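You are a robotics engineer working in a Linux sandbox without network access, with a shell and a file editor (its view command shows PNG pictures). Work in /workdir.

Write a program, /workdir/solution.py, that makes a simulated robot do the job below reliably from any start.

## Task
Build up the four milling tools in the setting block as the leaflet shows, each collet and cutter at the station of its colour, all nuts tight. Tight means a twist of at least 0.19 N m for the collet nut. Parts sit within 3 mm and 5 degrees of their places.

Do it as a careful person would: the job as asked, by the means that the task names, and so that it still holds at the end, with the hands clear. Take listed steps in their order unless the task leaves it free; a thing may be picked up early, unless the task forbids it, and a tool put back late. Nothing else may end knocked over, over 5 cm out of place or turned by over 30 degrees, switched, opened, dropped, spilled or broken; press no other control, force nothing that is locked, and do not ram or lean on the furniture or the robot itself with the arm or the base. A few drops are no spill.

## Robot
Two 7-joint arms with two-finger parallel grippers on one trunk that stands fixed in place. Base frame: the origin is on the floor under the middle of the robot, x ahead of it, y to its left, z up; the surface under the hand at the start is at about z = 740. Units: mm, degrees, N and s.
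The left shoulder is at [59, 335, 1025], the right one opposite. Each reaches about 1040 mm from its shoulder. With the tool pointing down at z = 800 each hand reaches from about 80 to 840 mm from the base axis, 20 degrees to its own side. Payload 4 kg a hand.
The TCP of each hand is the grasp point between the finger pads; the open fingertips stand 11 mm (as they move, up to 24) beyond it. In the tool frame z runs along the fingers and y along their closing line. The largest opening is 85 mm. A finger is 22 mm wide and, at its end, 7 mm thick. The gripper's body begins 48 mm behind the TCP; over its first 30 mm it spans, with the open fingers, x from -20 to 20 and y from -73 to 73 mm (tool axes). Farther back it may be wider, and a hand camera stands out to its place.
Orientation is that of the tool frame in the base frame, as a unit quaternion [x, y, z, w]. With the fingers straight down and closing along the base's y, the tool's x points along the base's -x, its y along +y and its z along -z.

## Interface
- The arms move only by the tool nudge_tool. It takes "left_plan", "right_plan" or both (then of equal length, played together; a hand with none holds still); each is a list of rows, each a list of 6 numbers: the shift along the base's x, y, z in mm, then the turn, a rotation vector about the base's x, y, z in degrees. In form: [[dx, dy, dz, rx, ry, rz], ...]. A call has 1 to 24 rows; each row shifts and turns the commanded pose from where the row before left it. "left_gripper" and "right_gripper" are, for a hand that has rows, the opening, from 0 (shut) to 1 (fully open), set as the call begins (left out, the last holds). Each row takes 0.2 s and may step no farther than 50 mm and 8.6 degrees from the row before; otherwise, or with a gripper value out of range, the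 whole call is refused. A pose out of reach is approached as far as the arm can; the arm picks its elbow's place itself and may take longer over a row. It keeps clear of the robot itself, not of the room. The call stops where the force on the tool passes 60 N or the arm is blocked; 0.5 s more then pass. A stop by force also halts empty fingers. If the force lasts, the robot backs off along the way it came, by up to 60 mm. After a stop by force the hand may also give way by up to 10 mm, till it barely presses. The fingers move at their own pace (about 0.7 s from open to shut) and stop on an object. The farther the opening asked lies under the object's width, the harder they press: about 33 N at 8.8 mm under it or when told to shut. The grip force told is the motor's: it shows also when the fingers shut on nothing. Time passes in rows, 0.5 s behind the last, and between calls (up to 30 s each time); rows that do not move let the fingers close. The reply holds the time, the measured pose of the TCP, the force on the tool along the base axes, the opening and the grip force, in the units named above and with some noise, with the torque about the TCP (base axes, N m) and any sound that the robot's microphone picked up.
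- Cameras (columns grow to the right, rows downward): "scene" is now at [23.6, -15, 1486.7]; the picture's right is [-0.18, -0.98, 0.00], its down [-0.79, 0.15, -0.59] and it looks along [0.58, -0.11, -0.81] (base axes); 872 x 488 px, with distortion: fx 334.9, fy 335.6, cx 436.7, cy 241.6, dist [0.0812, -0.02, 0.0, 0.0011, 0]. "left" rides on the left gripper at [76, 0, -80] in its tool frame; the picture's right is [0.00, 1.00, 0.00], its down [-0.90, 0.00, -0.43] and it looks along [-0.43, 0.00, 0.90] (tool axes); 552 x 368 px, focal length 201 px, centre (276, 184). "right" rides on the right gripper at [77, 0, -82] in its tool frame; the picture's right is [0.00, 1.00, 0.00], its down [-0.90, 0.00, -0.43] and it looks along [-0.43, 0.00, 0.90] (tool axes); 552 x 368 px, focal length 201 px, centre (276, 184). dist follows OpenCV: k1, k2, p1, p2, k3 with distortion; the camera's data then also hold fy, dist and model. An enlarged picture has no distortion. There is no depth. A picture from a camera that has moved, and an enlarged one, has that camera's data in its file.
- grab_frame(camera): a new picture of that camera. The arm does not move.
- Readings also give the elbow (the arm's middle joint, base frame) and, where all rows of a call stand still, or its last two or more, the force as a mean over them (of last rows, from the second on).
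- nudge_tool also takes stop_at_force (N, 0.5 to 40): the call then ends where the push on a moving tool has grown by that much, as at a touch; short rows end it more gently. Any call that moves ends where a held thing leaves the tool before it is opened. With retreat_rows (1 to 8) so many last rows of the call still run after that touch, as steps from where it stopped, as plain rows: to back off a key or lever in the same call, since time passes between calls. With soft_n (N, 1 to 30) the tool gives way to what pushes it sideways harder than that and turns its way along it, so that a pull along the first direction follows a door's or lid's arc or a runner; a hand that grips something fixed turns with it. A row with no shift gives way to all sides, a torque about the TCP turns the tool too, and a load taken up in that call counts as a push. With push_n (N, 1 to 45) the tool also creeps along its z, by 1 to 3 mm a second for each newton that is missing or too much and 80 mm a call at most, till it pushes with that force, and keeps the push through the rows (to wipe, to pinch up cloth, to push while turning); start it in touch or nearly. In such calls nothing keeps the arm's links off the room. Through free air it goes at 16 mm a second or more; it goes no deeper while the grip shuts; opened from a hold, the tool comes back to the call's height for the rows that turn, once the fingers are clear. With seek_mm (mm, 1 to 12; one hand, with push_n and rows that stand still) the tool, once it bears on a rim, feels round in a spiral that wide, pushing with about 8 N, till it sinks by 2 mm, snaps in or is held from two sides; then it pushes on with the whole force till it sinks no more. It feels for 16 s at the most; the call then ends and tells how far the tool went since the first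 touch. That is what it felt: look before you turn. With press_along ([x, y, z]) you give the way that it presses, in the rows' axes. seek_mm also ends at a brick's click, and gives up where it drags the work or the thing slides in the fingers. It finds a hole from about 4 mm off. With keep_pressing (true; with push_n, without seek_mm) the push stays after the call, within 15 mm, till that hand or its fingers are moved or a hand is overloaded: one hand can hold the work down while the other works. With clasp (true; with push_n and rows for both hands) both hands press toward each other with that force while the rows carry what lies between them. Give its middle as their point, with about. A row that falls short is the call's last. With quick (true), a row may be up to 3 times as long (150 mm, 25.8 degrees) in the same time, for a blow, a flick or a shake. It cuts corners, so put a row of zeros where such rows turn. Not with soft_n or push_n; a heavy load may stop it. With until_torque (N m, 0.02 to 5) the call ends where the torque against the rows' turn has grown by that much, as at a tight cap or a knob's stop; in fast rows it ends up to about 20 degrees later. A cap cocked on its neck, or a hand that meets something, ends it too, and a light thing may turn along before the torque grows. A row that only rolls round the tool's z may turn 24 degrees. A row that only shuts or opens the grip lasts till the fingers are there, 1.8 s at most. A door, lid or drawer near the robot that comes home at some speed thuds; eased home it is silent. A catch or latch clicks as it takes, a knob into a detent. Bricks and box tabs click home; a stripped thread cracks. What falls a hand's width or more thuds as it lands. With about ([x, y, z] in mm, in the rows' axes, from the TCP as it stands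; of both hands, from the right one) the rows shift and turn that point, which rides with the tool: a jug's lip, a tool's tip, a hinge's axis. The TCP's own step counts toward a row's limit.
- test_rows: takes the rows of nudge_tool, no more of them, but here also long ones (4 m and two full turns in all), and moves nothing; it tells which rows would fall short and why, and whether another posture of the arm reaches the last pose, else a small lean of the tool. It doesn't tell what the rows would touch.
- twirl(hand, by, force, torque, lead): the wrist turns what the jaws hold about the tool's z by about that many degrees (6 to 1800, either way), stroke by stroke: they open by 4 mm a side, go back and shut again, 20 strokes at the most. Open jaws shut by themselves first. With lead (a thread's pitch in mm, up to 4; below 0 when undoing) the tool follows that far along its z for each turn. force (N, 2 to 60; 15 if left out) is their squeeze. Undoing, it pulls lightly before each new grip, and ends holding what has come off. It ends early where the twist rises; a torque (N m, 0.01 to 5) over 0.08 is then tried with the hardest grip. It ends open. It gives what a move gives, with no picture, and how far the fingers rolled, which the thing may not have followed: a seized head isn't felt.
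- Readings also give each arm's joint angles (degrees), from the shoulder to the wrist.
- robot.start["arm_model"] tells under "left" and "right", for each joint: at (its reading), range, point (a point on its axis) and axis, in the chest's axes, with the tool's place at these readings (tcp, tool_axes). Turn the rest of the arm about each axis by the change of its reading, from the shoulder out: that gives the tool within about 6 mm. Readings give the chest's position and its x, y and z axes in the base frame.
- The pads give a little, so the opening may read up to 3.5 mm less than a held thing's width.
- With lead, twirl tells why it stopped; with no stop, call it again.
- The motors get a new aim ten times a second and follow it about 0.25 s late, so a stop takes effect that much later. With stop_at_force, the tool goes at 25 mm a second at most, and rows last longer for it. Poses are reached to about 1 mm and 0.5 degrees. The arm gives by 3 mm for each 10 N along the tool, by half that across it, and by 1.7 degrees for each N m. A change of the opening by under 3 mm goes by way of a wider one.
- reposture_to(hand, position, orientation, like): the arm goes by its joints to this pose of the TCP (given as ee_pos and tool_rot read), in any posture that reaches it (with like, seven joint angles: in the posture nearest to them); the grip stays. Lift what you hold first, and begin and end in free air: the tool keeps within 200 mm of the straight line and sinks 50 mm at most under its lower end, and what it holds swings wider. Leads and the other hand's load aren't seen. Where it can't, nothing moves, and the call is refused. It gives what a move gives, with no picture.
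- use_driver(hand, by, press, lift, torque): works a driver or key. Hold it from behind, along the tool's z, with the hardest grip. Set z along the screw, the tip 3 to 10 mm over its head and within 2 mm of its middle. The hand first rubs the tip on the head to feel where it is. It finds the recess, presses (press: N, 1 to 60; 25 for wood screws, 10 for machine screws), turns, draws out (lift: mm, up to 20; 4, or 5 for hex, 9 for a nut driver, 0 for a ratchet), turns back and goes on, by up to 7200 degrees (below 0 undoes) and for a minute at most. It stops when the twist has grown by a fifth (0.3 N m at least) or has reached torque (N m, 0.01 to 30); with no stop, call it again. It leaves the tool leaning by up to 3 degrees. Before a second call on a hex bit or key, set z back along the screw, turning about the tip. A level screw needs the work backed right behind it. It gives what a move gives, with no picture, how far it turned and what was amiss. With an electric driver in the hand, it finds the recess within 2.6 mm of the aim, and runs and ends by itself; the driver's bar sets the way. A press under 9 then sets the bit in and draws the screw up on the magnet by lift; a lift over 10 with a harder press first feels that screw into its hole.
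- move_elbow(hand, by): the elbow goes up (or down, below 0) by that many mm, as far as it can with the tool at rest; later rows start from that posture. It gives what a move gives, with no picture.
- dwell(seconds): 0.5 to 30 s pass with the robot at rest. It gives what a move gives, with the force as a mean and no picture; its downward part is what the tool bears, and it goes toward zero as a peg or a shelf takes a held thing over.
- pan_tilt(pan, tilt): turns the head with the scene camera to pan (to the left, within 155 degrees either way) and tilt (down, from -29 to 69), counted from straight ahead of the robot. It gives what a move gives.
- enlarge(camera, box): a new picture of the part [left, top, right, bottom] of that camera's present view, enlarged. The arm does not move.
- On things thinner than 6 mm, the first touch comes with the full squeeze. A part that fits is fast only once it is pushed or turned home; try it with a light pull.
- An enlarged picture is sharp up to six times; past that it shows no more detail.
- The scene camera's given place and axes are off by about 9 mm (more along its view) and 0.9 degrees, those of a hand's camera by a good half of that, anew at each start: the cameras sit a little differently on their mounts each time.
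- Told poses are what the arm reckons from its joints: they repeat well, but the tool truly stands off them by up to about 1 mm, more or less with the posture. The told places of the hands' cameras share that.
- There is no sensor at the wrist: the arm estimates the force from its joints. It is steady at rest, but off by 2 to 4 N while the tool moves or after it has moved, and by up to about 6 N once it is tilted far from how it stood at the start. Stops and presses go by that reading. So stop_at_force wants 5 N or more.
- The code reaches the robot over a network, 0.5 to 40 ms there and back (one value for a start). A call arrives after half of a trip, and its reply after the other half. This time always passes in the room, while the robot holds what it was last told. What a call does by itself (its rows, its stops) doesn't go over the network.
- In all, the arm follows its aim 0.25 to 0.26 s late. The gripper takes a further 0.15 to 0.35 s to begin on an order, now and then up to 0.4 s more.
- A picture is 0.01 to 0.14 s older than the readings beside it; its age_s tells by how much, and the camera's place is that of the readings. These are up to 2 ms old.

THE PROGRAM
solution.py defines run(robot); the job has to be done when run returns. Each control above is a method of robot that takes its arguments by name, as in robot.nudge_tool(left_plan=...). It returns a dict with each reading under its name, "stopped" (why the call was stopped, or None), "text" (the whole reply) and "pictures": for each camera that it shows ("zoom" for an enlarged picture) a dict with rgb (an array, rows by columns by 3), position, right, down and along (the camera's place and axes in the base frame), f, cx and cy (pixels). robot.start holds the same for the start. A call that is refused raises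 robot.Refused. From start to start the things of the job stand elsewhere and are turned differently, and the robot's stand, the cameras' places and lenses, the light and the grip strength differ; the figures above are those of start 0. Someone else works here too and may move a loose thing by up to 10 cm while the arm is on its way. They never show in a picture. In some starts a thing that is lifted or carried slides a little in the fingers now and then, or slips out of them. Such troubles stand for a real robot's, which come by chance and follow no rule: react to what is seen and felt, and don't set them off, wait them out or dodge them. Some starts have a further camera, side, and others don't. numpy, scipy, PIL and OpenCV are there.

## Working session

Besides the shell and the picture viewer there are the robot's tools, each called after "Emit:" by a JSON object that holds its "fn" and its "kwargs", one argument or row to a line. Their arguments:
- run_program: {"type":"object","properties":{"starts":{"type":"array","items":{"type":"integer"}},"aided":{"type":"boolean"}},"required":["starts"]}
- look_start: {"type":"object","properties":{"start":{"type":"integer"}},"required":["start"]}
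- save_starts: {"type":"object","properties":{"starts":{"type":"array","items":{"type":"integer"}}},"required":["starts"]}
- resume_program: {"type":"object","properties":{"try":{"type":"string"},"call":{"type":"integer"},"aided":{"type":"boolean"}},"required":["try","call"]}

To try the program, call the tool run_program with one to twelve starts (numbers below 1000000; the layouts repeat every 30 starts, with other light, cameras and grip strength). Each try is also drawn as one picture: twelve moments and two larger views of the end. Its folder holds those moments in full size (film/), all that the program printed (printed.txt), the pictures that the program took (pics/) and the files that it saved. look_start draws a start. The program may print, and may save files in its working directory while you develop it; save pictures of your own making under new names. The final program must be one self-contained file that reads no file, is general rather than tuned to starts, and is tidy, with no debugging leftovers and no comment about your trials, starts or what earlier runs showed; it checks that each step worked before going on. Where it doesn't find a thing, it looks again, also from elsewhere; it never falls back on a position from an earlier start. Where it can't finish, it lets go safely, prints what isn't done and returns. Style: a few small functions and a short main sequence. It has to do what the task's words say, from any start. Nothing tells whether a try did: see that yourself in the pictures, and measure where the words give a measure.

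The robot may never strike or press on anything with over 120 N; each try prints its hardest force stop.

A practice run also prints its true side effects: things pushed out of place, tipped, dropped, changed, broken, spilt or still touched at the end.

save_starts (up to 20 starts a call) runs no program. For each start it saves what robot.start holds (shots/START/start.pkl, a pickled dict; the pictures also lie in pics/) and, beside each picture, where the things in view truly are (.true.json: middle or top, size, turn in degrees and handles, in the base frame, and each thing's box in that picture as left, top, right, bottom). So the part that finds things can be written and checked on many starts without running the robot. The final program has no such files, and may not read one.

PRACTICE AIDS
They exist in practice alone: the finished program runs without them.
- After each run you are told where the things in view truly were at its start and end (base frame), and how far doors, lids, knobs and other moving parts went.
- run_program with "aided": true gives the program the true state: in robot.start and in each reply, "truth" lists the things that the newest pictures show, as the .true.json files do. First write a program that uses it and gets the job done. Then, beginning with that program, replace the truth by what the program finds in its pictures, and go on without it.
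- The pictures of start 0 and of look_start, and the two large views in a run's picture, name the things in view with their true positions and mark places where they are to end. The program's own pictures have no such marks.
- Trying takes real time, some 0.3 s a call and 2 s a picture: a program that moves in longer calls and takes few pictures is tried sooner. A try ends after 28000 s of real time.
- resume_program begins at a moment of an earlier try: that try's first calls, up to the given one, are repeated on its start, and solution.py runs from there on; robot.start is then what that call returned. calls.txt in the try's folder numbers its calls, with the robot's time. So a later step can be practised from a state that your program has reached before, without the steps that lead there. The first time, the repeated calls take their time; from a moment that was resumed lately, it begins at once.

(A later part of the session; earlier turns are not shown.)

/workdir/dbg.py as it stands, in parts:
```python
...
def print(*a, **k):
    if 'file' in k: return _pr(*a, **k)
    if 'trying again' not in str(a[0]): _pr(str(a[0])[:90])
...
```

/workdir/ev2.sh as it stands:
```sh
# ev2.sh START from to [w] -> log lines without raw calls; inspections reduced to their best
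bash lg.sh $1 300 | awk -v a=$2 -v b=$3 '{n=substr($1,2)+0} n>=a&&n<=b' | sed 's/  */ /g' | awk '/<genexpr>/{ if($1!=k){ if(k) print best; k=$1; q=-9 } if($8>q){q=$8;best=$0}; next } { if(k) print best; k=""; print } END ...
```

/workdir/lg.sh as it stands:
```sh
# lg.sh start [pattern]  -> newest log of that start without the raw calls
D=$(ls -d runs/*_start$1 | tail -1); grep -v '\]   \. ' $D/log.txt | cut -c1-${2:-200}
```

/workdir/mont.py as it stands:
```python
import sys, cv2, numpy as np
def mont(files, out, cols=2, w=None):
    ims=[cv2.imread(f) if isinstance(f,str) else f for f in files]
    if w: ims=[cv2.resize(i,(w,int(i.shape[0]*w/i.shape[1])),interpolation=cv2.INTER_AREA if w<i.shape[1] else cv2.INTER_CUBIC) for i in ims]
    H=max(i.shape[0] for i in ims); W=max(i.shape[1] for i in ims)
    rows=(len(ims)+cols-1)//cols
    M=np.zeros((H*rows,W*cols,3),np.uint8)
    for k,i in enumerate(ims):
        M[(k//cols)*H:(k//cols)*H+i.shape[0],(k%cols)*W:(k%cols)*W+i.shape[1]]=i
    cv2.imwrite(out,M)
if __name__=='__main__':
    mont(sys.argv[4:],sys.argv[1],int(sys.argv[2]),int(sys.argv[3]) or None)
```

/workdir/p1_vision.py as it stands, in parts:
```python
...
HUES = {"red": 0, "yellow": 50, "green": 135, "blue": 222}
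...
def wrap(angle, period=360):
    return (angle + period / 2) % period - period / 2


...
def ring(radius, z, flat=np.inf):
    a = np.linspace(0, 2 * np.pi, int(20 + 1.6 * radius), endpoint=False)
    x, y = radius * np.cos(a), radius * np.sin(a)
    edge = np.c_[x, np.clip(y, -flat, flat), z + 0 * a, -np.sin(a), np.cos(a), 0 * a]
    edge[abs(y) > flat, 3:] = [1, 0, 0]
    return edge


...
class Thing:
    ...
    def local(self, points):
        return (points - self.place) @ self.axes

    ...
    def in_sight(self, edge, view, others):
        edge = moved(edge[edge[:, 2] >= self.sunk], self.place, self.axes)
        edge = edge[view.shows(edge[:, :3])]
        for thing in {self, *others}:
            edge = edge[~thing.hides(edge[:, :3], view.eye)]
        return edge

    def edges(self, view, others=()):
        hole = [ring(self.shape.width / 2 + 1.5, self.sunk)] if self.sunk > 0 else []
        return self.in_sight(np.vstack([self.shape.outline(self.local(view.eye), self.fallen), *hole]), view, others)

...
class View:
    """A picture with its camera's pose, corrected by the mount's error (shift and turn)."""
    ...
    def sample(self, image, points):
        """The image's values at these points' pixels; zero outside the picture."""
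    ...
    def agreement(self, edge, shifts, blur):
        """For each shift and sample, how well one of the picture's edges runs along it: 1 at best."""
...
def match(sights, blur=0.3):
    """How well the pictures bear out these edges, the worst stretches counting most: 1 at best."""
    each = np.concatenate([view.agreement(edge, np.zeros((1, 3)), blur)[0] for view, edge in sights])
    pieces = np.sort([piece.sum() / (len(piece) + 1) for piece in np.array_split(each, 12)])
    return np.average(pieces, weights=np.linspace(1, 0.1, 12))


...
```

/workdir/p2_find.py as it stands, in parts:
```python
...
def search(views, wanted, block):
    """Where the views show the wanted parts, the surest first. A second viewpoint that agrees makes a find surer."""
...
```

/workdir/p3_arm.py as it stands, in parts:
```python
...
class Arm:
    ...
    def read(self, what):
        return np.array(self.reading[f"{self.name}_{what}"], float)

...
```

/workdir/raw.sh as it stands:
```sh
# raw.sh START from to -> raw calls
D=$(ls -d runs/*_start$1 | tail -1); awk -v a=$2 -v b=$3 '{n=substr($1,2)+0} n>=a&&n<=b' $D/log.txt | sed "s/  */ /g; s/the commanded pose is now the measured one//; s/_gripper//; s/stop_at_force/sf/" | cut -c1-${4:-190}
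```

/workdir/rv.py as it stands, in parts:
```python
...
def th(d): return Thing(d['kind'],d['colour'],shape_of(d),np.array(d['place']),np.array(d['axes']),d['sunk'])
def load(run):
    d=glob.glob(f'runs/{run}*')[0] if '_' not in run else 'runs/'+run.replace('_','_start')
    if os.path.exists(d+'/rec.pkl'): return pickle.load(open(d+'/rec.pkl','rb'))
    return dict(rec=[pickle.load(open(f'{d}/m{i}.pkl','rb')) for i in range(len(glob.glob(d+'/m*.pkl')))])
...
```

View /workdir/v/rv.png

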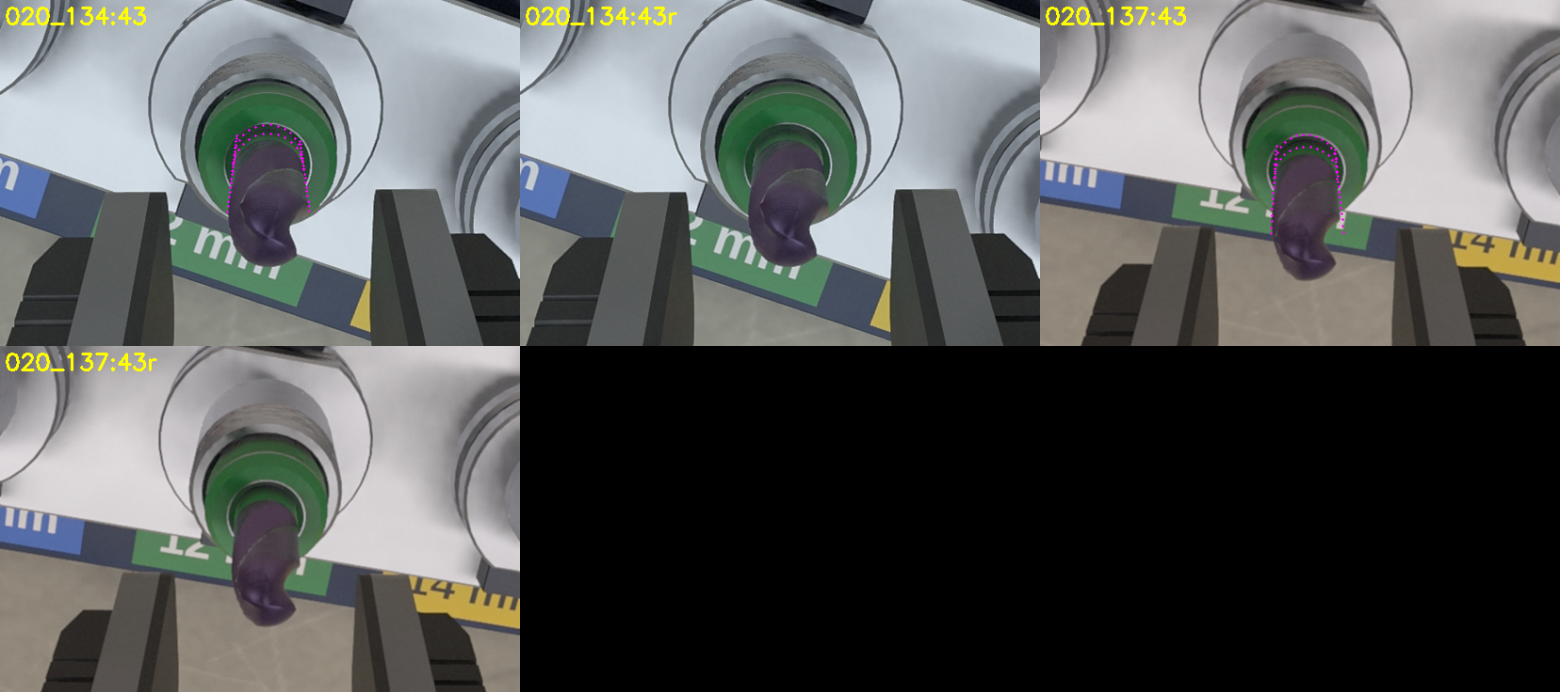

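```bash
cd /workdir && cat > t25.py <<'E'
import re,glob,numpy as np,collections
D=collections.defaultdict(list)
for f in sorted(glob.glob('runs/01[4-9]_start*/log.txt')+glob.glob('runs/02*_start*/log.txt')):
    for l in open(f):
        m=re.match(r'\[(\d+) \d+\]\s+M (\d+) seated (\w+) q (\S+) p (\S+) .*? at \[(.*?)\] ?(?:err \[(.*?)\] tilt (\S+)/(\S+))?',l)
        if m:
            e=np.linalg.norm(np.array(m[7].split(),float)) if m[7] else 99
            D[m[3]].append((float(m[4]),float(m[5]),f.split('/')[1].replace('_start','_')+':'+m[2],round(float(e),1)))
for k,v in D.items():
    T=[r for r in v if r[3]<8]; F=[r for r in v if r[3]>=8]
    print(k,len(T),len(F)); print('  lowq',sorted(T)[:6]); print('  lowp',sorted(T,key=lambda r:r[1])[:6]); print('  false',sorted(F)[::-1][:8])
E
python3 t25.py; bash raw.sh 135 563 572; bash raw.sh 135 655 672
```

```text
holder 183 2
  lowq [(0.47, 0.72, '014_9:16', 3.2), (0.5, 0.61, '017_63:55', 1.0), (0.51, 0.61, '017_63:51', 0.8), (0.54, 0.67, '017_63:47', 1.3), (0.57, 1.0, '017_63:43', 1.3), (0.58, 0.76, '017_63:59', 0.9)]
  lowp [(0.7, 0.55, '014_3:11', 0.8), (0.69, 0.57, '016_36:12', 1.1), (0.74, 0.6, '019_9:3', 0.7), (0.51, 0.61, '017_63:51', 0.8), (0.5, 0.61, '017_63:55', 1.0), (0.7, 0.62, '016_42:13', 1.6)]
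  false [(0.33, 0.85, '018_99:15', 14.6), (0.08, 0.88, '016_33:17', 76.5)]
collet 166 2
  lowq [(0.67, 0.89, '017_76:79', 0.7), (0.69, 0.93, '017_70:101', 0.7), (0.7, 0.89, '019_13:391', 1.1), (0.7, 0.95, '017_62:80', 1.2), (0.71, 0.56, '019_9:27', 0.8), (0.71, 0.62, '018_102:28', 1.1)]
  lowp [(0.77, 0.51, '014_9:28', 0.9), (0.73, 0.52, '018_104:27', 1.1), (0.76, 0.53, '017_63:115', 1.7), (0.74, 0.53, '018_100:27', 1.5), (0.78, 0.56, '018_96:27', 1.2), (0.71, 0.56, '019_9:27', 0.8)]
  false [(0.0, 0.0, '016_46:20', 223.5), (0.0, 0.0, '016_44:27', 235.6)]
cutter 154 6
  lowq [(0.31, 0.67, '018_103:43', 2.0), (0.32, 0.93, '019_106:61', 1.6), (0.33, 0.75, '015_35:15', 1.7), (0.34, 0.54, '019_108:62', 2.5), (0.34, 0.6, '014_10:53', 0.5), (0.34, 0.62, '014_4:43', 0.8)]
  lowp [(0.48, 0.02, '020_134:43', 1.4), (0.4, 0.17, '020_137:43', 1.4), (0.43, 0.31, '018_104:43', 1.5), (0.42, 0.33, '015_42:21', 6.2), (0.45, 0.33, '018_102:44', 0.3), (0.44, 0.42, '020_135:70', 1.3)]
  false [(0.79, 0.0, '014_3:53', 15.3), (0.44, 0.0, '015_40:21', 232.4), (0.43, 0.0, '020_135:72', 171.2), (0.43, 0.0, '015_42:15', 125.5), (0.4, 0.0, '015_33:27', 183.8), (0.36, 0.0, '014_10:45', 42.4)]
nut 151 1
  lowq [(0.57, 1.0, '018_99:66', 1.6), (0.61, 0.94, '014_4:55', 0.9), (0.63, 0.82, '016_39:50', 2.1), (0.63, 0.99, '018_104:57', 1.1), (0.64, 0.76, '016_39:46', 1.5), (0.64, 0.9, '014_1:59', 1.3)]
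  lowp [(0.64, 0.76, '016_39:46', 1.5), (0.63, 0.82, '016_39:50', 2.1), (0.71, 0.88, '019_13:423', 1.1), (0.83, 0.89, '019_109:57', 1.3), (0.72, 0.89, '019_8:57', 1.1), (0.64, 0.9, '014_1:59', 1.3)]
  false [(0.22, 0.31, '019_3:61', 77.1)]
[563 757] M 71 sight cutter q 0.72 p 0.71 moved [-1. 1.1 -0.1] at [ 743.4 -452.1 743.9] err [-0.6 -1.1 -0.1] tilt 0.0/0
[564 759] . nudge r 6 [-1.1 1.5 0.4] -> [ 741.9 -451.5 866.3] F [-1.1 -0.1 -1.3] w 27.5 J [-10 55 0 50 -1 65 11] 
[565 762] . nudge r 11 [ 0. 0. -43.1] {'sf': 9} -> [ 741.7 -451.3 823.2] F [-0.5 -1.4 0. ] w 27.5 J [-10 58 0 53 -1 60 12] 
[566 762] . nudge r 1 [ 0.3 -0.6 -0. ] -> [ 742.5 -452.5 823.4] F [-1.1 -1. 0.6] w 27.5 J [-10 58 0 53 -1 60 12] 
[567 764] . nudge r 1 [0. 0. 0.] {'right': 0.0} -> [ 742.4 -452.2 823.3] F [-0.4 -1. 0.4] w 14.1 J [-10 58 0 53 -1 60 12] 
[569 768] . nudge r 14 [-113.6 187.7 135.1] -> [ 628.1 -264.7 959.2] F [-0.9 -1.8 0.4] w 0.0 J [ 7 33 0 76 0 61 -7] STOP ['heard: thud', 'stopped in row 14 (right hand): the held thing left 
[570 769] . nudge r 2 [ 0. 0. 10.] {'right': 0.33} -> [ 628. -264.9 969.4] F [-1.6 -1.2 -1.9] w 27.9 J [ 7 33 0 75 0 63 -7] 
[571 769] M 72 seated cutter q 0.43 p 0.00 moved [ 0.7 -0.7 -13.3] at [ 630.6 -265.2 788.7] err [ 81.5 125.1 83.7] tilt 0.4/90
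[571 769] X transfer the cutter is not in its station
[572 771] . nudge r 4 [-73.8 -69.8 30.6] {'right': 1.0} -> [ 554.4 -334.3 999.9] F [-0.9 -0.7 -1.1] w 85.1 J [-3 17 -2 96 -1 51 9] 
[655 1023] M 105 sight nut q 0.70 p 0.98 moved [-0.8 0.5 0.1] at [ 629.9 -113.1 830.1] err [-0.1 -1.1 0.1] tilt 0.0/0
[656 1025] . nudge r 6 [-1. 0.7 0.3] -> [ 628.9 -113. 895.7] F [-0.2 -2.1 -1.7] w 53.9 J [18 48 -5 61 4 71 6] 
[657 1028] . nudge r 11 [ 0. 0. -40.1] {'sf': 9} -> [ 629.2 -112.6 855.5] F [-1.2 -0.2 -0.9] w 53.9 J [18 50 -5 64 4 65 6] 
[658 1094] . twirl r 1 [0 0 0] {'by': 1800, 'lead': 1.5, 'torque': 0.35} -> [ 629.5 -112.8 854.3] F [-0.7 -1.5 -0.2] w 58.1 J [ 37 53 37 64 -31 71 -162] ['fingers rolled: 910.0', 'strokes: 6
[659 1135] . twirl r 1 [0 0 0] {'by': 1800, 'lead': 1.5, 'torque': 0.35} -> [ 630. -113. 854.4] F [-0.4 -1. -0.2] w 58.7 J [ 31 51 22 64 -19 67 -107] STOP ['fingers rolled: 322.0', 'strokes:
[660 1136] . nudge r 3 [ 0. 0. 65.] -> [ 629.6 -113.5 920.7] F [-1.7 -1.2 -1.3] w 58.7 J [ 31 47 23 59 -18 76 -109] 
[661 1136] M 106 screw_down nut q 0.71 p 1.00 moved [-0.3 0.2 -5.2] at [ 629.6 -113. 824.8] err [-0.4 -1. -0.2] tilt 0.0/0
[661 1136] TIGHT blue
[662 1136] PLAN nut black right [552.6 104.4 764.5 50. 0. 0. ] [ 629.8 -188.9 855.6 50. 0. 0. ] seat
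[663 1147] . nudge r 24 [-77. 217.9 -38.9] {'right': 0.63} -> [553.5 105.3 883.1] F [-1.2 -1.1 0.1] w 53.7 J [38 56 -7 45 6 78 5] 
[664 1148] . nudge r 3 [ 0. 0. -77.3] {'right': 0.63} -> [553.5 105. 803.5] F [-1.4 -0.2 -0.3] w 53.7 J [38 61 -7 51 6 68 5] 
[665 1148] M 107 sight nut q 0.86 p 0.98 moved [-1.2 -0.2 0.4] at [551.4 104.1 739.3] err [ 0.4 -0.9 -0.7] tilt 0.0/0
[666 1150] . nudge r 2 [-2.1 -0.9 1.4] -> [550.6 103.5 805.2] F [ 0.5 -0.6 -1.2] w 53.7 J [38 60 -7 52 6 67 5] 
[667 1152] . nudge r 11 [ 0. 0. -40.3] {'sf': 9} -> [551.2 103.9 764. ] F [-1.6 -1.5 -0.6] w 53.7 J [38 63 -7 54 6 62 5] 
[668 1153] . nudge r 1 [0. 0. 0.] {'right': 0.0} -> [551.2 103.8 764.1] F [-1.7 -1.2 -0.6] w 39.6 J [38 63 -7 54 6 62 5] 
[670 1156] . nudge r 17 [ 78.4 -293. 157.7] -> [589. -31.9 940.9] F [-1.3 -5.2 0. ] w 0.0 J [25 45 -8 57 6 77 16] STOP ['heard: thud', 'stopped in row 11 (right hand): the held thing left th
[670 1156] X transfer the nut slipped out of the fingers
[671 1158] . nudge r 4 [-47.4 -35.8 59.1] {'right': 1.0} -> [ 538.1 -61.7 1000.5] F [-0.9 -1.1 -2.6] w 85.1 J [22 24 -8 86 1 54 6] ['heard: thud']
```

```bash
cd /workdir && cat t22.py; ls runs/020_start131/ | head -30; ls runs/020_start131/pics | wc -l; bash ev2.sh 131 404 731 170 | head -40
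```

```text
exec(open('ly.py').read().split("if __name__=='__main__':\n    for s")[0])
imgs=[]
for a in sys.argv[1:]:
    run,c,p=a.split(':'); p=np.array([float(x) for x in p.split(',')]); V=views_of(run,int(c))
    V=sorted([v for v in V if v.shows(p[None])[0]],key=lambda v:-v.scale(p))[:3]
    print(a,len(V))
    for v in V: im,M=crop(v,p); cv2.putText(im,a[:11],(5,25),0,0.8,(255,255,0),2); imgs.append(im)
sheet(imgs,'v/rv.png',cols=3,w=360)
calls.txt
film
film.png
g1.pkl
g13.pkl
g17.pkl
g22.pkl
g26.pkl
g30.pkl
g34.pkl
g38.pkl
g42.pkl
g5.pkl
g86.pkl
g9.pkl
g92.pkl
g98.pkl
log.txt
m0.pkl
m1.pkl
m10.pkl
m100.pkl
m101.pkl
m102.pkl
m11.pkl
m12.pkl
m13.pkl
m14.pkl
m15.pkl
m16.pkl
832
[404 522] M 46 <genexpr> cutter q 0.13 p 0.00 moved [3.5 3.3 1. ] at [ 682.5 -459.6 745. ] err [ 13.5 -11.6 -15. ] tilt 0.0/19
[478 567] S cutter yellow 49 0.29@676,-465 0.18@788,-431 0.14@698,-458L135
[484 596] M 47 <genexpr> cutter q 0.16 p 0.00 moved [6.9 6.7 0.4] at [ 682.8 -458.4 744.5] err [ 13.8 -10.4 -15.5] tilt 0.0/19
[559 640] S cutter yellow 49 0.21@666,-435 0.20@788,-430 0.14@839,-223L-104
[633 694] S cutter yellow 49 0.32@674,-460 0.23@696,-463L-48 0.22@683,-479L107
[637 708] M 48 <genexpr> cutter q 0.10 p 0.00 moved [ 8.6 -0.6 -0.7] at [ 683. -460.4 743.3] err [ 14. -12.4 -16.7] tilt 0.0/19
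[641 712] M 50 <genexpr> cutter q 0.12 p 0.00 moved [-10.5 6.5 -4.8] at [ 713.6 -497.5 728.4] err [ 22.2 -15.8 -62.1] tilt 74.1/19
[645 718] M 82 <genexpr> cutter q 0.10 p 0.00 moved [-0.2 -1.2 3. ] at [ 667.9 -432.6 765.5] err [ 10.7 -22.4 -50.4] tilt 109.2/19
[647 727] PLAN nut black left [626.6 347.3 766.2 -60. 8. 0. ] [580.2 -84.8 856.9 -90. 8. 0. ] seat
[649 732] M 85 sight nut q 0.83 p 1.00 moved [-0.1 -0.4 0.5] at [627.3 345.3 739.8] err [-0.7 0.3 -0.2] tilt 0.0/0
[655 742] M 86 check_load nut q 0.63 p 0.95 moved [ 0.3 -0.4 0.3] at [581. -85.7 896.5] err [-0. 0.3 -0.5] tilt 0.1/0
[655 742] LOAD 1.70 1.70 slid [-0.3 0.3 0.3] swung 0
[662 751] gap 0.1
[665 754] DONE nut red
[669 764] M 89 sight nut q 0.75 p 0.96 moved [0.2 0.1 0.5] at [580.2 -86.8 830.5] err [0.2 0.2 0.5] tilt 0.0/0
[675 877] M 90 screw_down nut q 0.80 p 1.00 moved [-0.7 1.5 -5.2] at [579.5 -85.3 825.3] err [-0.5 0.7 0.3] tilt 0.0/0
[675 877] TIGHT red
[676 877] PLAN nut black right [394.1 196.2 764.6 90. 0. 0. ] [ 580. -161.9 855.6 90. 0. 0. ] seat
[679 888] M 91 sight nut q 0.78 p 1.00 moved [ 0.5 -1.9 0.9] at [394.6 194.3 739.9] err [-0.4 -0.7 -0.1] tilt 0.0/0
[685 899] M 92 check_load nut q 0.59 p 0.90 moved [0.4 0.1 0.4] at [ 580. -161.6 897.3] err [-0. -0.6 0.3] tilt 0.2/0
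[685 899] LOAD 1.59 1.59 slid [ 0.1 -0.4 0.4] swung 0
[690 906] gap 0.4
[693 909] DONE nut blue
[695 913] M 95 sight nut q 0.73 p 1.00 moved [-0.5 -0.2 0.4] at [ 579.7 -161.9 830.4] err [-0.3 0.1 0.4] tilt 0.0/0
[701 1027] M 96 screw_down nut q 0.66 p 1.00 moved [-0. -0.4 -5.1] at [ 579.7 -162.3 825.4] err [-0.3 -0.3 0.4] tilt 0.0/0
[701 1027] TIGHT blue
[702 1027] PLAN nut black right [408.5 99.8 764.6 90. 0. 0. ] [ 580.2 -238.3 855.6 90. 0. 0. ] seat
[705 1041] M 97 sight nut q 0.79 p 1.00 moved [ 0.4 -1.1 0.9] at [408.9 98.7 740. ] err [-0.1 -0.3 -0. ] tilt 0.0/0
[711 1051] M 98 check_load nut q 0.64 p 1.00 moved [-0.2 1.2 1.5] at [ 580.3 -237.2 897.1] err [ 0.3 -0.2 0.1] tilt 0.2/0
[711 1051] LOAD 1.69 1.69 slid [ 0.5 -0.3 0.5] swung 0
[719 1061] gap 0.8
[722 1063] DONE nut green
[724 1067] M 101 sight nut q 0.72 p 1.00 moved [-0.8 0.2 0.6] at [ 579.9 -237.9 830.6] err [-0.1 0.1 0.6] tilt 0.0/0
[730 1192] M 102 screw_down nut q 0.69 p 1.00 moved [ 0.2 -0.4 -5.2] at [ 580.1 -238.3 825.4] err [ 0.1 -0.3 0.4] tilt 0.0/0
[730 1192] TIGHT green
[731 1195] END real 2397 cpu 194 MB 365
```

```bash
cd /workdir && python3 t22.py 020_131:326:669,-448,800 020_131:400:669,-448,800 020_131:478:669,-448,800; python3 - <<'E'
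import pickle
for t in pickle.load(open('/workdir/runs/020_start131/t326.pkl','rb')):
    if t['name'] in('reamer','shank rack'): print(t)
E
```

```text
020_131:326:669,-448,800 3
{'name': 'reamer', 'centre': [669.0, -448.0, 802.0], 'size': [14.0, 14.0, 84.0], 'yaw': -116.0, 'tilt': 19, 'foot_top_z': [759.0, 845.0]}Traceback (most recent call last):
  File "/workdir/t22.py", line 4, in <module>
    run,c,p=a.split(':'); p=np.array([float(x) for x in p.split(',')]); V=views_of(run,int(c))
                                                                          ~~~~~~~~^^^^^^^^^^^^
  File "<string>", line 8, in views_of
FileNotFoundError: [Errno 2] No such file or directory: 'runs/020_start131/s400.pkl'
```

View /workdir/v/rv.png

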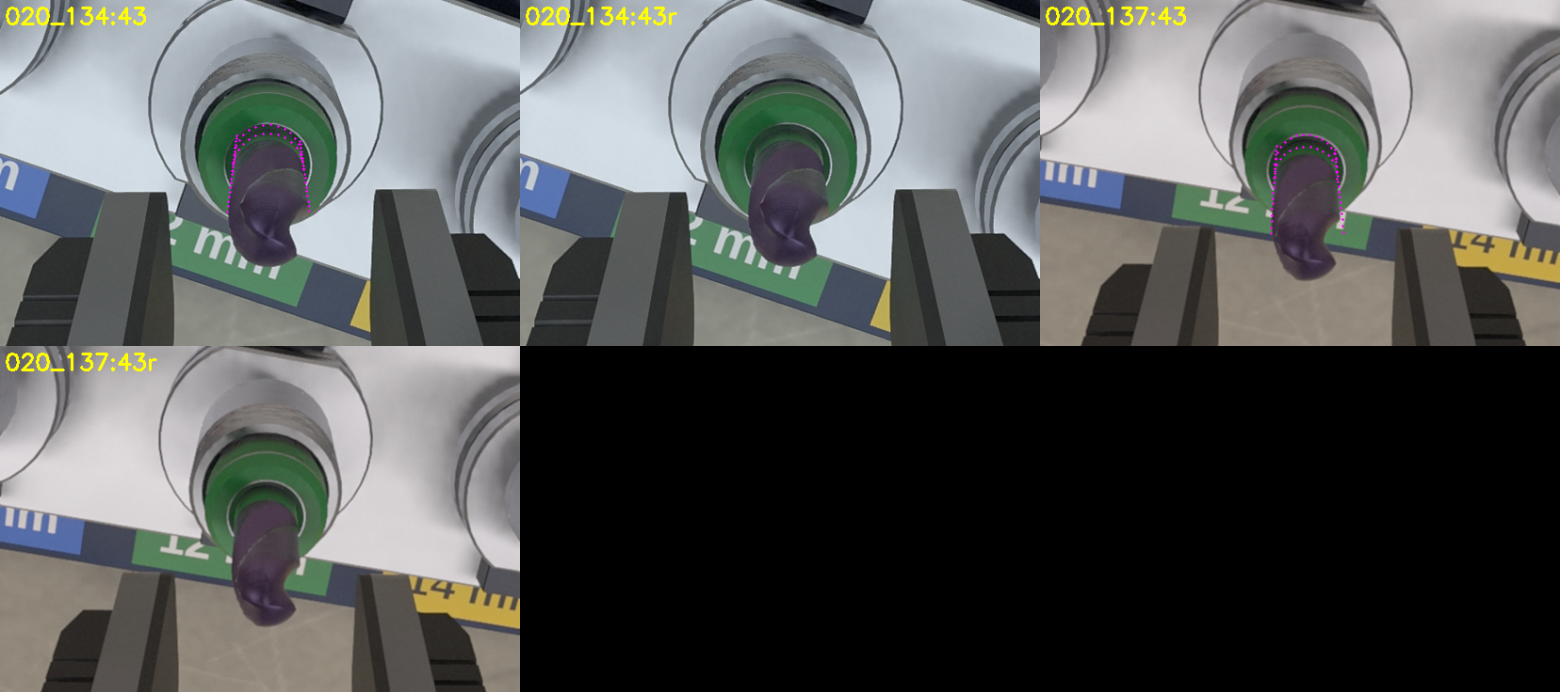

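```bash
cd /workdir && ls runs/020_start131/s*.pkl; python3 t22.py 020_131:326:669,-448,800 020_131:404:669,-448,800 020_131:484:669,-448,800
```

```text
runs/020_start131/s199.pkl
runs/020_start131/s326.pkl
runs/020_start131/s404.pkl
runs/020_start131/s484.pkl
runs/020_start131/s559.pkl
runs/020_start131/s645.pkl
runs/020_start131/s82.pkl
020_131:326:669,-448,800 3
020_131:404:669,-448,800 3
020_131:484:669,-448,800 3
```

View /workdir/v/rv.png

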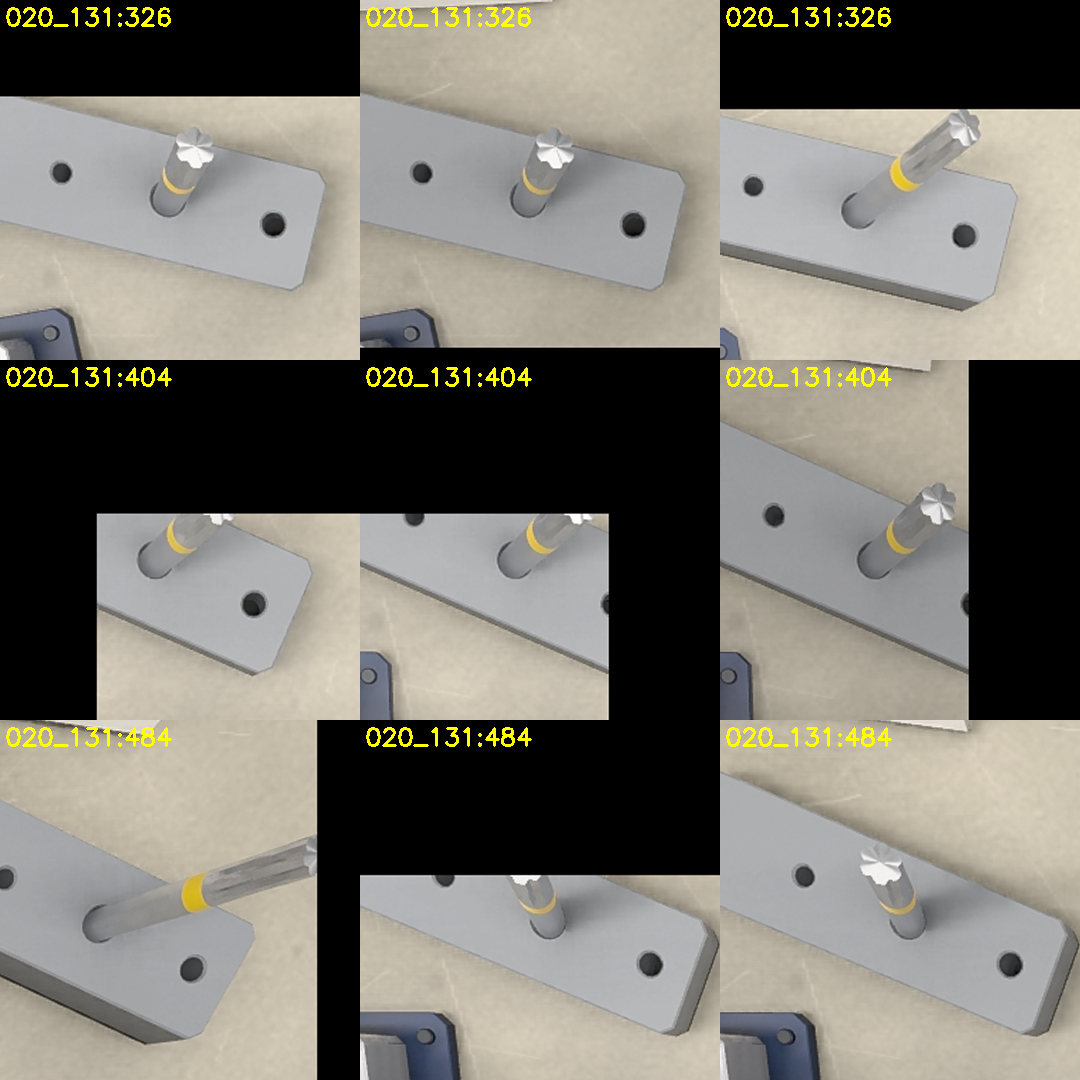

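```bash
cd /workdir && cat > t26.py <<'E'
import re,glob,pickle,numpy as np
N={'twist drill':'cutter','end mill':'cutter','ball mill':'cutter','reamer':'cutter','tool holder':'holder','collet nut':'nut'}
for f in sorted(glob.glob('runs/01[246789]_start*/log.txt')+glob.glob('runs/02*_start*/log.txt')):
    L=open(f).read().split('\n'); kind=None
    for i,l in enumerate(L):
        m=re.search(r'PLAN (\w+) (\w+) \w+ \[(.*?)\] \[(.*?)\]',l)
        if m: kind=m[1]; pick=np.array(m[3].split(),float); put=np.array(m[4].split(),float)
        if 'held thing left' in l:
            at=np.array(re.search(r'-> \[(.*?)\]',l)[1].split(),float)
            nxt=next((k for k in L[i:] if 'PLAN' in k or 'END' in k),'')
            m=re.search(r'PLAN (\w+) (\w+) \w+ \[(.*?)\]',nxt)
            to=np.array(m[3].split(),float)[:3].round() if m and m[1]==kind else None
            print(f.split('/')[1].replace('_start','_'),l.split()[0],kind,'from',pick[:2].round(),'put',put[:2].round(),'at',at.round(),'next',to)
E
python3 t26.py | sed 's/\. / /g; s/  */ /g'; bash ev2.sh 3 1 0; grep -B3 "M 53 seated" runs/014_start3/log.txt | cut -c1-150;  grep -B4 "M 45 seated" runs/014_start10/log.txt | cut -c1-150
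```

```text
012_2 [83 holder from [899 148.] put [ 627 -132.] at [767 148 927.] next None
012_3 [83 holder from [636 215.] put [ 677 -133.] at [654 53 911.] next None
012_8 [83 holder from [720 280.] put [581 -84.] at [691 280 950.] next None
012_9 [117 holder from [ 533 -136.] put [ 680 -238.] at [ 623 -201 898.] next None
014_7 [105 holder from [750 -92.] put [ 627 -214.] at [666 -91 939.] next [746 -92 815.]
014_8 [413 cutter from [ 667 -504.] put [ 580 -313.] at [ 662 -505 957.] next [ 667 -505 823.]
014_8 [516 nut from [327 138.] put [580 -85.] at [331 132 943.] next [389 131 764.]
014_8 [537 nut from [389 131.] put [ 498 -448.] at [403 62 892.] next [330 102 764.]
014_9 [99 holder from [681 291.] put [ 678 -159.] at [681 275 950.] next [681 291 814.]
016_33 [248 holder from [428 -64.] put [455 -67.] at [455 -68 845.] next [ 454 -195 771.]
016_33 [356 holder from [ 454 -195.] put [ 451 -310.] at [ 453 -208 847.] next [ 481 -147 772.]
016_36 [141 holder from [414 330.] put [474 -47.] at [416 325 849.] next [411 313 814.]
016_44 [263 collet from [ 452 -352.] put [526 -3.] at [524 -4 816.] next [558 35 770.]
016_46 [224 collet from [ 441 -283.] put [ 467 -265.] at [ 462 -270 823.] next None
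016_46 [423 nut from [443 367.] put [ 626 -183.] at [444 366 812.] next [456 355 768.]
017_65 [230 holder from [422 238.] put [ 630 -162.] at [490 114 939.] next [418 293 767.]
017_65 [493 cutter from [ 737 -477.] put [ 630 -314.] at [ 736 -479 892.] next None
017_70 [187 holder from [790 80.] put [ 492 -308.] at [ 490 -307 901.] next [ 436 -216 775.]
018_96 [304 nut from [489 326.] put [630 -35.] at [489 326 944.] next [496 337 767.]
019_106 [93 holder from [658 356.] put [628 -35.] at [656 330 956.] next [690 436 774.]
019_106 [270 collet from [ 418 -477.] put [ 629 -187.] at [ 468 -407 910.] next [ 466 -644 767.]
019_106 [326 cutter from [ 754 -330.] put [628 -35.] at [ 743 -330 956.] next [ 754 -331 823.]
019_106 [419 nut from [447 362.] put [628 -34.] at [529 177 944.] next [462 328 766.]
019_108 [128 holder from [411 97.] put [ 631 -262.] at [450 35 941.] next [504 94 773.]
019_108 [200 holder from [ 546 -296.] put [ 631 -415.] at [ 556 -312 939.] next [ 545 -295 815.]
019_13 [112 holder from [316 161.] put [580 -62.] at [388 102 939.] next [214 143 777.]
019_3 [368 nut from [545 -10.] put [ 680 -289.] at [ 671 -275 941.] next [ 897 -403 782.]
020_121 [123 holder from [830 152.] put [ 581 -157.] at [780 153 958.] next [818 72 777.]
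020_121 [259 collet from [ 592 -551.] put [ 581 -238.] at [ 582 -261 910.] next [ 598 -447 767.]
020_122 [187 collet from [ 424 -384.] put [ 630 -213.] at [ 594 -239 909.] next [ 445 -347 766.]
020_13 [143 holder from [ 721 -242.] put [ 579 -216.] at [ 604 -239 893.] next [ 726 -247 772.]
020_131 [314 cutter from [ 668 -438.] put [ 580 -314.] at [ 651 -438 956.] next None
020_135 [220 collet from [ 396 -513.] put [ 630 -190.] at [ 422 -476 910.] next [ 340 -430 766.]
020_135 [340 collet from [ 338 -432.] put [ 487 -148.] at [ 352 -403 839.] next [ 374 -467 767.]
020_135 [383 collet from [ 402 -414.] put [ 630 -265.] at [ 493 -352 910.] next [ 426 -446 766.]
020_135 [569 cutter from [ 743 -453.] put [ 629 -264.] at [ 628 -265 959.] next [ 520 -391 765.]
020_135 [670 nut from [553 104.] put [ 630 -189.] at [589 -32 941.] next [658 194 768.]
[232 315]  gap -1.4
[233 316]   . nudge r 1 [0. 0. 0.] {'right_gripper': 0.24} -> [ 666.6 -136.4  885.3] F [-0.4 -0.3 -1.8] w 19.6 J [ 23  36   0  96  37  20 -55]  
[234 317]   . nudge r 3 [ 0.   0.  46.1]  -> [ 667.  -136.7  931.4] F [-0.4  0.9 -2.1] w 19.6 J [ 20  33  -4  93  33  27 -50]  
[235 317]  M 53 seated cutter q 0.79 p 0.00 moved [ 0.2  0.2 15.1] at [ 680.8 -136.3  817.1] err [ 2.1  0.8 15.1] tilt 0.3/0
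[237 307]   . nudge r 17 [  0.    0.  -49.1] {'stop_at_force': 9} -> [624.7 -88.4 928.1] F [-1.7  0.9  1.3] w 8.0 J [ 18  36 -16  84  29  45 -47]  
[237 307]  gap -1.6
[238 308]   . nudge r 1 [0. 0. 0.] {'right_gripper': 0.24} -> [624.7 -88.4 928.4] F [-1.6  0.8  1.3] w 19.9 J [ 18  36 -16  84  29  45 -47]  
[239 309]   . nudge r 3 [ 0.   0.  44.7]  -> [625.  -88.4 973. ] F [-2.1  0.4 -1.4] w 19.9 J [ 17  33 -18  80  26  51 -44]  
[240 309]  M 45 seated cutter q 0.36 p 0.00 moved [ 1.2  0.1 -2.1] at [632.3 -86.4 799.9] err [ 10.1  -2.4 -41.1] tilt 0.2/13
```

```bash
cd /workdir && cat dev.py | head -40; cat rv.py | head -30; cat ly.py | head -30; cat hooks.py
```

```text
import glob,pickle,time,sys,os
for f in sorted(glob.glob('p[0-9]_*.py')): exec(open(f).read())
from mont import mont
np.set_printoptions(precision=2, suppress=True, linewidth=180)
pic=lambda r:list(r['pictures'].values())[0]
def draw(v,E,im=None,k=1,col=(0,255,0)):
    if im is None: im=cv2.resize((255*(v.rgb[...,::-1]/255.)**.7).astype(np.uint8),None,fx=k,fy=k,interpolation=cv2.INTER_CUBIC)
    for u in (v.pixel(E[:,:3])+.5)*k-.5:
        if abs(u).max()<5000: cv2.circle(im,tuple(np.rint(u).astype(int).tolist()),1 if k>1 else 0,col,-1)
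    return im
NAMES={'twist drill':('cutter','red'),'end mill':('cutter','blue'),'ball mill':('cutter','green'),'reamer':('cutter','yellow'),'tool holder':('holder','steel'),'collet nut':('nut','black'),**{c+' collet':('collet',c) for c in SIZES}}
def fing(r):
    a,h=r['arm'],r['hand']; R=Rotation.from_quat(a[h+'_tool_rot']).as_matrix()
    return [c@R.T+a[h+'_ee_pos'] for c in finger_boxes(a[h+'_grip_width'])]
def load006(s):
    S=pickle.load(open(f'runs/006_start{s}/shots.pkl','rb')); wide=[];tiles=[]
    for hand in('left','right'):
        L=[r for r in S if r['hand']==hand and r['tag']=='f85'][1::-1]; a=L[0]['arm']
        m,q=mount_error([View(pic(r),np.zeros(6),[1,1,1]) for r in L],np.array(a[hand+'_ee_pos']),Rotation.from_quat(a[hand+'_tool_rot']).as_matrix())
        for r in S:
            if r['hand']==hand and r['tag']=='all': b=np.median(pic(r)['rgb'][:230].reshape(-1,3),0); wide.append(View(pic(r),m,b,fing(r)))
            if r['hand']==hand and r['tag']=='tile': tiles.append(View(pic(r),m,b,fing(r)))
    T={(t['name'],tuple(t['centre'])):t for r in S for t in r.get('truth',[])}
    return wide,tiles,list(T.values())
# review of recorded measures
import pickle, sys, glob
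exec(open('dev.py').read())
def shape_of(d):
    k=d['kind']
    return BLOCK if k=='block' else HOLDER if k=='holder' else NUT if k=='nut' else (collet if k=='collet' else cutter)(SIZES[d['colour']])
def th(d): return Thing(d['kind'],d['colour'],shape_of(d),np.array(d['place']),np.array(d['axes']),d['sunk'])
def load(run):
    d=glob.glob(f'runs/{run}*')[0] if '_' not in run else 'runs/'+run.replace('_','_start')
    if os.path.exists(d+'/rec.pkl'): return pickle.load(open(d+'/rec.pkl','rb'))
    return dict(rec=[pickle.load(open(f'{d}/m{i}.pkl','rb')) for i in range(len(glob.glob(d+'/m*.pkl')))])
def truth_of(r,t):
    T=[x for x in (r['truth'] or []) if NAMES.get(x['name'])==(t.kind,t.colour)]
    if not T: return None
    return min(T,key=lambda x:np.linalg.norm(np.array(x['centre'])-t.middle))
def show(r,things=None,raw=False):
    v=View(*r['views'][0]); img=np.ascontiguousarray(np.clip(255*(v.rgb/255.)**0.7,0,255).astype(np.uint8))
    if raw: return img
    things=things or [th(d) for d in r['out']]; others=[th(d) for d in r['others']]
    for t in things:
        for p in v.pixel(t.edges(v,[*others,*things])[:,:3]): cv2.circle(img,(int(round(p[0])),int(round(p[1]))),1,(255,0,255),-1)
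    return img
def sheet(imgs,name,cols=3,w=520):
    imgs=[cv2.resize(i,(w,int(w*i.shape[0]/i.shape[1])),interpolation=cv2.INTER_AREA) for i in imgs]
    h=max(i.shape[0] for i in imgs); imgs=[np.pad(i,((0,h-i.shape[0]),(0,0),(0,0))) for i in imgs]
    while len(imgs)%cols: imgs.append(0*imgs[0])
    cv2.imwrite(name,np.vstack([np.hstack(imgs[i:i+cols]) for i in range(0,len(imgs),cols)])[...,::-1])
if __name__=='__main__':
    R=load(sys.argv[1])['rec']; imgs=[]
    for a in sys.argv[2:]:
exec(open('rv.py').read().split("if __name__")[0])
import re
def run_dir(run): return 'runs/'+run.replace('_','_start')+'/'
def block_of(run):
    bl=[l for l in open(run_dir(run)+'log.txt') if 'BLOCK' in l][0]; n=[float(x) for x in re.findall(r'-?\d+\.?\d*(?:e-?\d+)?',bl.split('BLOCK')[1])]
    return Thing('block','steel',BLOCK,np.array(n[:3]),turn_z(n[3]))
def calls(run): return sorted(int(f.split('/s')[-1][:-4]) for f in glob.glob(run_dir(run)+'s[0-9]*.pkl'))
def views_of(run,c): return [View(*x) for x in pickle.load(open(run_dir(run)+f's{c}.pkl','rb'))]
def fallen(run,c,name=None):
    T=pickle.load(open(run_dir(run)+f't{c}.pkl','rb')); return [t for t in T if t['name'] in NAMES and t.get('tilt',0)>20 and (name is None or NAMES[t['name']][0]==name)]
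def crop(v,p,half=75,size=360):
    u=v.pixel(np.array(p,float)); k=size/2/(half*v.scale(np.array(p,float)))
    M=np.array([[k,0,size/2-k*u[0]],[0,k,size/2-k*u[1]]]); img=np.clip(255*(v.rgb/255.)**0.7,0,255).astype(np.uint8)
    return cv2.warpAffine(img,M,(size,size),flags=cv2.INTER_CUBIC),M
if __name__=='__main__':
    for s in (32,33,35,36,39,40,42,43):
        run=f'015_{s}'; seen=set()
        for c in calls(run):
            for t in fallen(run,c):
                k=(t['name'],tuple(t['centre']))
                if k not in seen: seen.add(k); print(run,c,{a:b for a,b in t.items() if a not in ('box','handles')})


# ======== DEV ONLY: made-up drops
_H = {}
_ji = Job.__init__
def _jinit(s, robot):
    _ji(s, robot); r = _H['rng'] = np.random.default_rng(int(abs(sum(robot.start['left_ee_pos']) * 10)))
    _H['a'], _H['b'], _H['c'] = r.permutation(list(SIZES))[:3]; _H['done'] = set(); _log('HOOK', _H['a'], _H['b'])
Job.__init__ = _jinit
_fp = Job.fit_part
def _fit(s, kind, colour):
    _H['now'] = kind, colour
    if colour in (_H['a'], _H['b']) or kind == 'holder' and colour == _H['c']: _fp(s, kind, colour)
Job.fit_part = _fit
Job.tighten = lambda s, c: None
_go = Job.go
def _hgo(s, arm, pose, opening=None, part=None):
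    now, r = _H.get('now'), _H['rng']
    if arm.load and now not in _H['done']:
        _H['done'].add(now); load, arm.load = arm.load, None; w = arm.width
        t = arm.pose[4]; h = r.uniform(50, 110); _log('HOOK drop', round(h))
        arm.nudge(arm.rows_to([raised(arm.pose, h)]))
        if now[1] == _H['a'] or now[0] == 'holder':
            by = r.uniform(12, 25) * (1 + (now[0] == 'nut'))
            arm.nudge(arm.rows_to([arm.pose + [0, 0, 0, r.uniform(-30, 30), by if t < 12 else -by, 0]])); arm.grip(w + 20)
        else: arm.nudge([[0, 0, 0, 0, 0, 0]] + [np.r_[r.uniform(-15, 15, 2), 0, 0, 0, 0]] * 4, w + 20)
        arm.load = load; arm.grip(0)
    _go(s, arm, pose, opening, part)
Job.go = _hgo
```

```bash
cd /workdir && cat > t27.py <<'E'
exec(open('rv.py').read().split("if __name__")[0])
import re
rows=[]
for f in sorted(glob.glob('runs/01[4-9]_start*/log.txt')+glob.glob('runs/02*_start*/log.txt')):
    for l in open(f):
        m=re.match(r'\[(\d+) \d+\]\s+M (\d+) (seated|sight) cutter q (\S+) p (\S+) .*? at \[(.*?)\] ?(?:err \[(.*?)\] tilt (\S+)/(\S+))?',l)
        if not m: continue
        p=os.path.dirname(f)+f'/m{m[2]}.pkl'
        if not os.path.exists(p): continue
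        r=pickle.load(open(p,'rb')); v=View(*r['views'][0]); t=th(r['out'][0]); others=[th(d) for d in r['others']]
        e=np.linalg.norm(np.array(m[7].split(),float)) if m[7] else 99
        spots=t.in_sight(np.vstack([ring(*c) for c in t.shape.paint]),v,others)
        if not len(spots): hsv=np.zeros((1,3))
        else:
            bal=cv2.GaussianBlur(np.float32(v.rgb),(0,0),.7)/v.bench_colour
            hsv=v.sample(cv2.cvtColor(bal,cv2.COLOR_RGB2HSV),spots[:,:3])
        ps=[round(float(((abs(wrap(hsv[:,0]-HUES[t.colour]))<25)&(hsv[:,1]>.33)&(hsv[:,2]>x)).mean()),2) for x in(.3,.2,.12)]
        E=t.edges(v,others); E=E[t.local(E[:,:3])[:,2]>52]
        fl=v.agreement(E,np.zeros((1,3)),.5).mean() if len(E) else 0
        rows.append((m[3],f.split('/')[1].replace('_start','_')+':'+m[2],t.colour,round(float(e),1),float(m[4]),ps,round(float(fl),2),np.median(hsv,0).round(2).tolist()))
for who in('seated','sight'):
    T=[r for r in rows if r[0]==who and r[3]<8]; F=[r for r in rows if r[0]==who and r[3]>=8]
    print(who,len(T)); print(*[r[1:] for r in sorted(T,key=lambda r:r[5][0])[:7]],sep='\n'); print('lowflank'); print(*[r[1:] for r in sorted(T,key=lambda r:r[6])[:4]],sep='\n'); print('false'); print(*[r[1:] for r in F[:10]],sep='\n')
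E
python3 t27.py
```

```text
seated 154
('020_134:43', 'green', 1.4, 0.48, [0.02, 0.17, 0.6], 0.51, [151.5800018310547, 0.3799999952316284, 0.17000000178813934])
('020_137:43', 'green', 1.4, 0.4, [0.17, 0.44, 0.69], 0.49, [146.16000366210938, 0.41999998688697815, 0.20000000298023224])
('018_104:43', 'green', 1.5, 0.43, [0.31, 0.6, 0.67], 0.42, [140.6999969482422, 0.4000000059604645, 0.3100000023841858])
('015_42:21', 'yellow', 6.2, 0.42, [0.33, 0.33, 0.33], 0.69, [45.56999969482422, 0.10999999940395355, 0.6499999761581421])
('018_102:44', 'green', 0.3, 0.45, [0.33, 0.71, 0.83], 0.56, [136.7100067138672, 0.49000000953674316, 0.2800000011920929])
('020_135:70', 'green', 1.3, 0.44, [0.42, 0.71, 0.71], 0.44, [140.97999572753906, 0.4099999964237213, 0.3400000035762787])
('014_3:62', 'green', 1.5, 0.47, [0.46, 0.81, 0.81], 0.41, [138.10000610351562, 0.44999998807907104, 0.3199999928474426])
lowflank
('016_36:30', 'green', 1.5, 0.4, [0.73, 0.73, 0.73], 0.28, [139.41000366210938, 0.44999998807907104, 0.3799999952316284])
('014_7:44', 'green', 1.2, 0.37, [0.65, 0.88, 0.88], 0.33, [139.44000244140625, 0.49000000953674316, 0.3499999940395355])
('014_10:53', 'green', 0.5, 0.34, [0.6, 0.9, 0.9], 0.36, [135.41000366210938, 0.5400000214576721, 0.3400000035762787])
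('019_10:43', 'green', 0.8, 0.36, [0.58, 0.9, 0.9], 0.36, [134.0500030517578, 0.5299999713897705, 0.3199999928474426])
false
('014_10:45', 'red', 42.4, 0.36, [0.0, 0.09, 0.16], 0.42, [250.11000061035156, 0.1899999976158142, 0.2199999988079071])
('014_3:53', 'red', 15.3, 0.79, [0.0, 0.25, 0.25], 0.93, [275.17999267578125, 0.14000000059604645, 0.5])
('015_33:27', 'red', 183.8, 0.4, [0.0, 0.0, 0.0], 0.33, [224.63999938964844, 0.20999999344348907, 0.3799999952316284])
('015_40:21', 'blue', 232.4, 0.44, [0.0, 0.0, 0.0], 0.61, [224.2899932861328, 0.1899999976158142, 0.5799999833106995])
('015_42:15', 'yellow', 125.5, 0.43, [0.0, 0.0, 0.0], 0.66, [226.1999969482422, 0.17000000178813934, 0.3799999952316284])
('020_135:72', 'yellow', 171.2, 0.43, [0.0, 0.0, 0.0], 0.7, [227.9600067138672, 0.20000000298023224, 0.5299999713897705])
sight 208
('014_3:63', 'yellow', 4.6, 0.27, [0.0, 0.0, 0.0], 0.12, [225.5, 0.20999999344348907, 0.25])
('014_3:64', 'yellow', 5.6, 0.53, [0.0, 0.0, 0.0], 0.52, [223.19000244140625, 0.20000000298023224, 0.5299999713897705])
('014_9:37', 'blue', 1.5, 0.58, [0.0, 0.0, 0.0], 0.86, [38.75, 0.3799999952316284, 0.5199999809265137])
('014_9:38', 'blue', 1.6, 0.57, [0.0, 0.0, 0.0], 0.86, [40.02000045776367, 0.3799999952316284, 0.6200000047683716])
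('018_104:40', 'green', 0.8, 0.63, [0.52, 0.52, 0.52], 0.86, [147.16000366210938, 0.36000001430511475, 0.5])
('014_2:44', 'green', 1.1, 0.57, [0.54, 0.54, 0.54], 0.93, [150.07000732421875, 0.3400000035762787, 0.5299999713897705])
('020_135:67', 'green', 1.1, 0.61, [0.56, 0.56, 0.56], 0.84, [148.16000366210938, 0.3400000035762787, 0.5299999713897705])
lowflank
('014_3:63', 'yellow', 4.6, 0.27, [0.0, 0.0, 0.0], 0.12, [225.5, 0.20999999344348907, 0.25])
('017_62:115', 'yellow', 1.2, 0.33, [0.84, 0.84, 0.84], 0.22, [49.119998931884766, 0.8199999928474426, 1.2699999809265137])
('014_3:64', 'yellow', 5.6, 0.53, [0.0, 0.0, 0.0], 0.52, [223.19000244140625, 0.20000000298023224, 0.5299999713897705])
('017_63:142', 'green', 1.5, 0.63, [0.86, 0.86, 0.86], 0.52, [134.24000549316406, 0.6299999952316284, 0.7900000214576721])
false
('014_10:68', 'yellow', 925.0, 0.43, [0.0, 0.0, 0.0], 0.21, [223.3800048828125, 0.20000000298023224, 0.44999998807907104])
('015_39:21', 'green', 71.1, 0.17, [0.0, 0.0, 0.0], 0.09, [223.97000122070312, 0.23000000417232513, 0.2800000011920929])
('015_42:16', 'yellow', 11.3, 0.35, [1.0, 1.0, 1.0], 0.47, [49.310001373291016, 0.8399999737739563, 0.9200000166893005])
('015_42:18', 'yellow', 11.5, 0.28, [1.0, 1.0, 1.0], -0.17, [52.72999954223633, 0.5799999833106995, 1.3600000143051147])
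```

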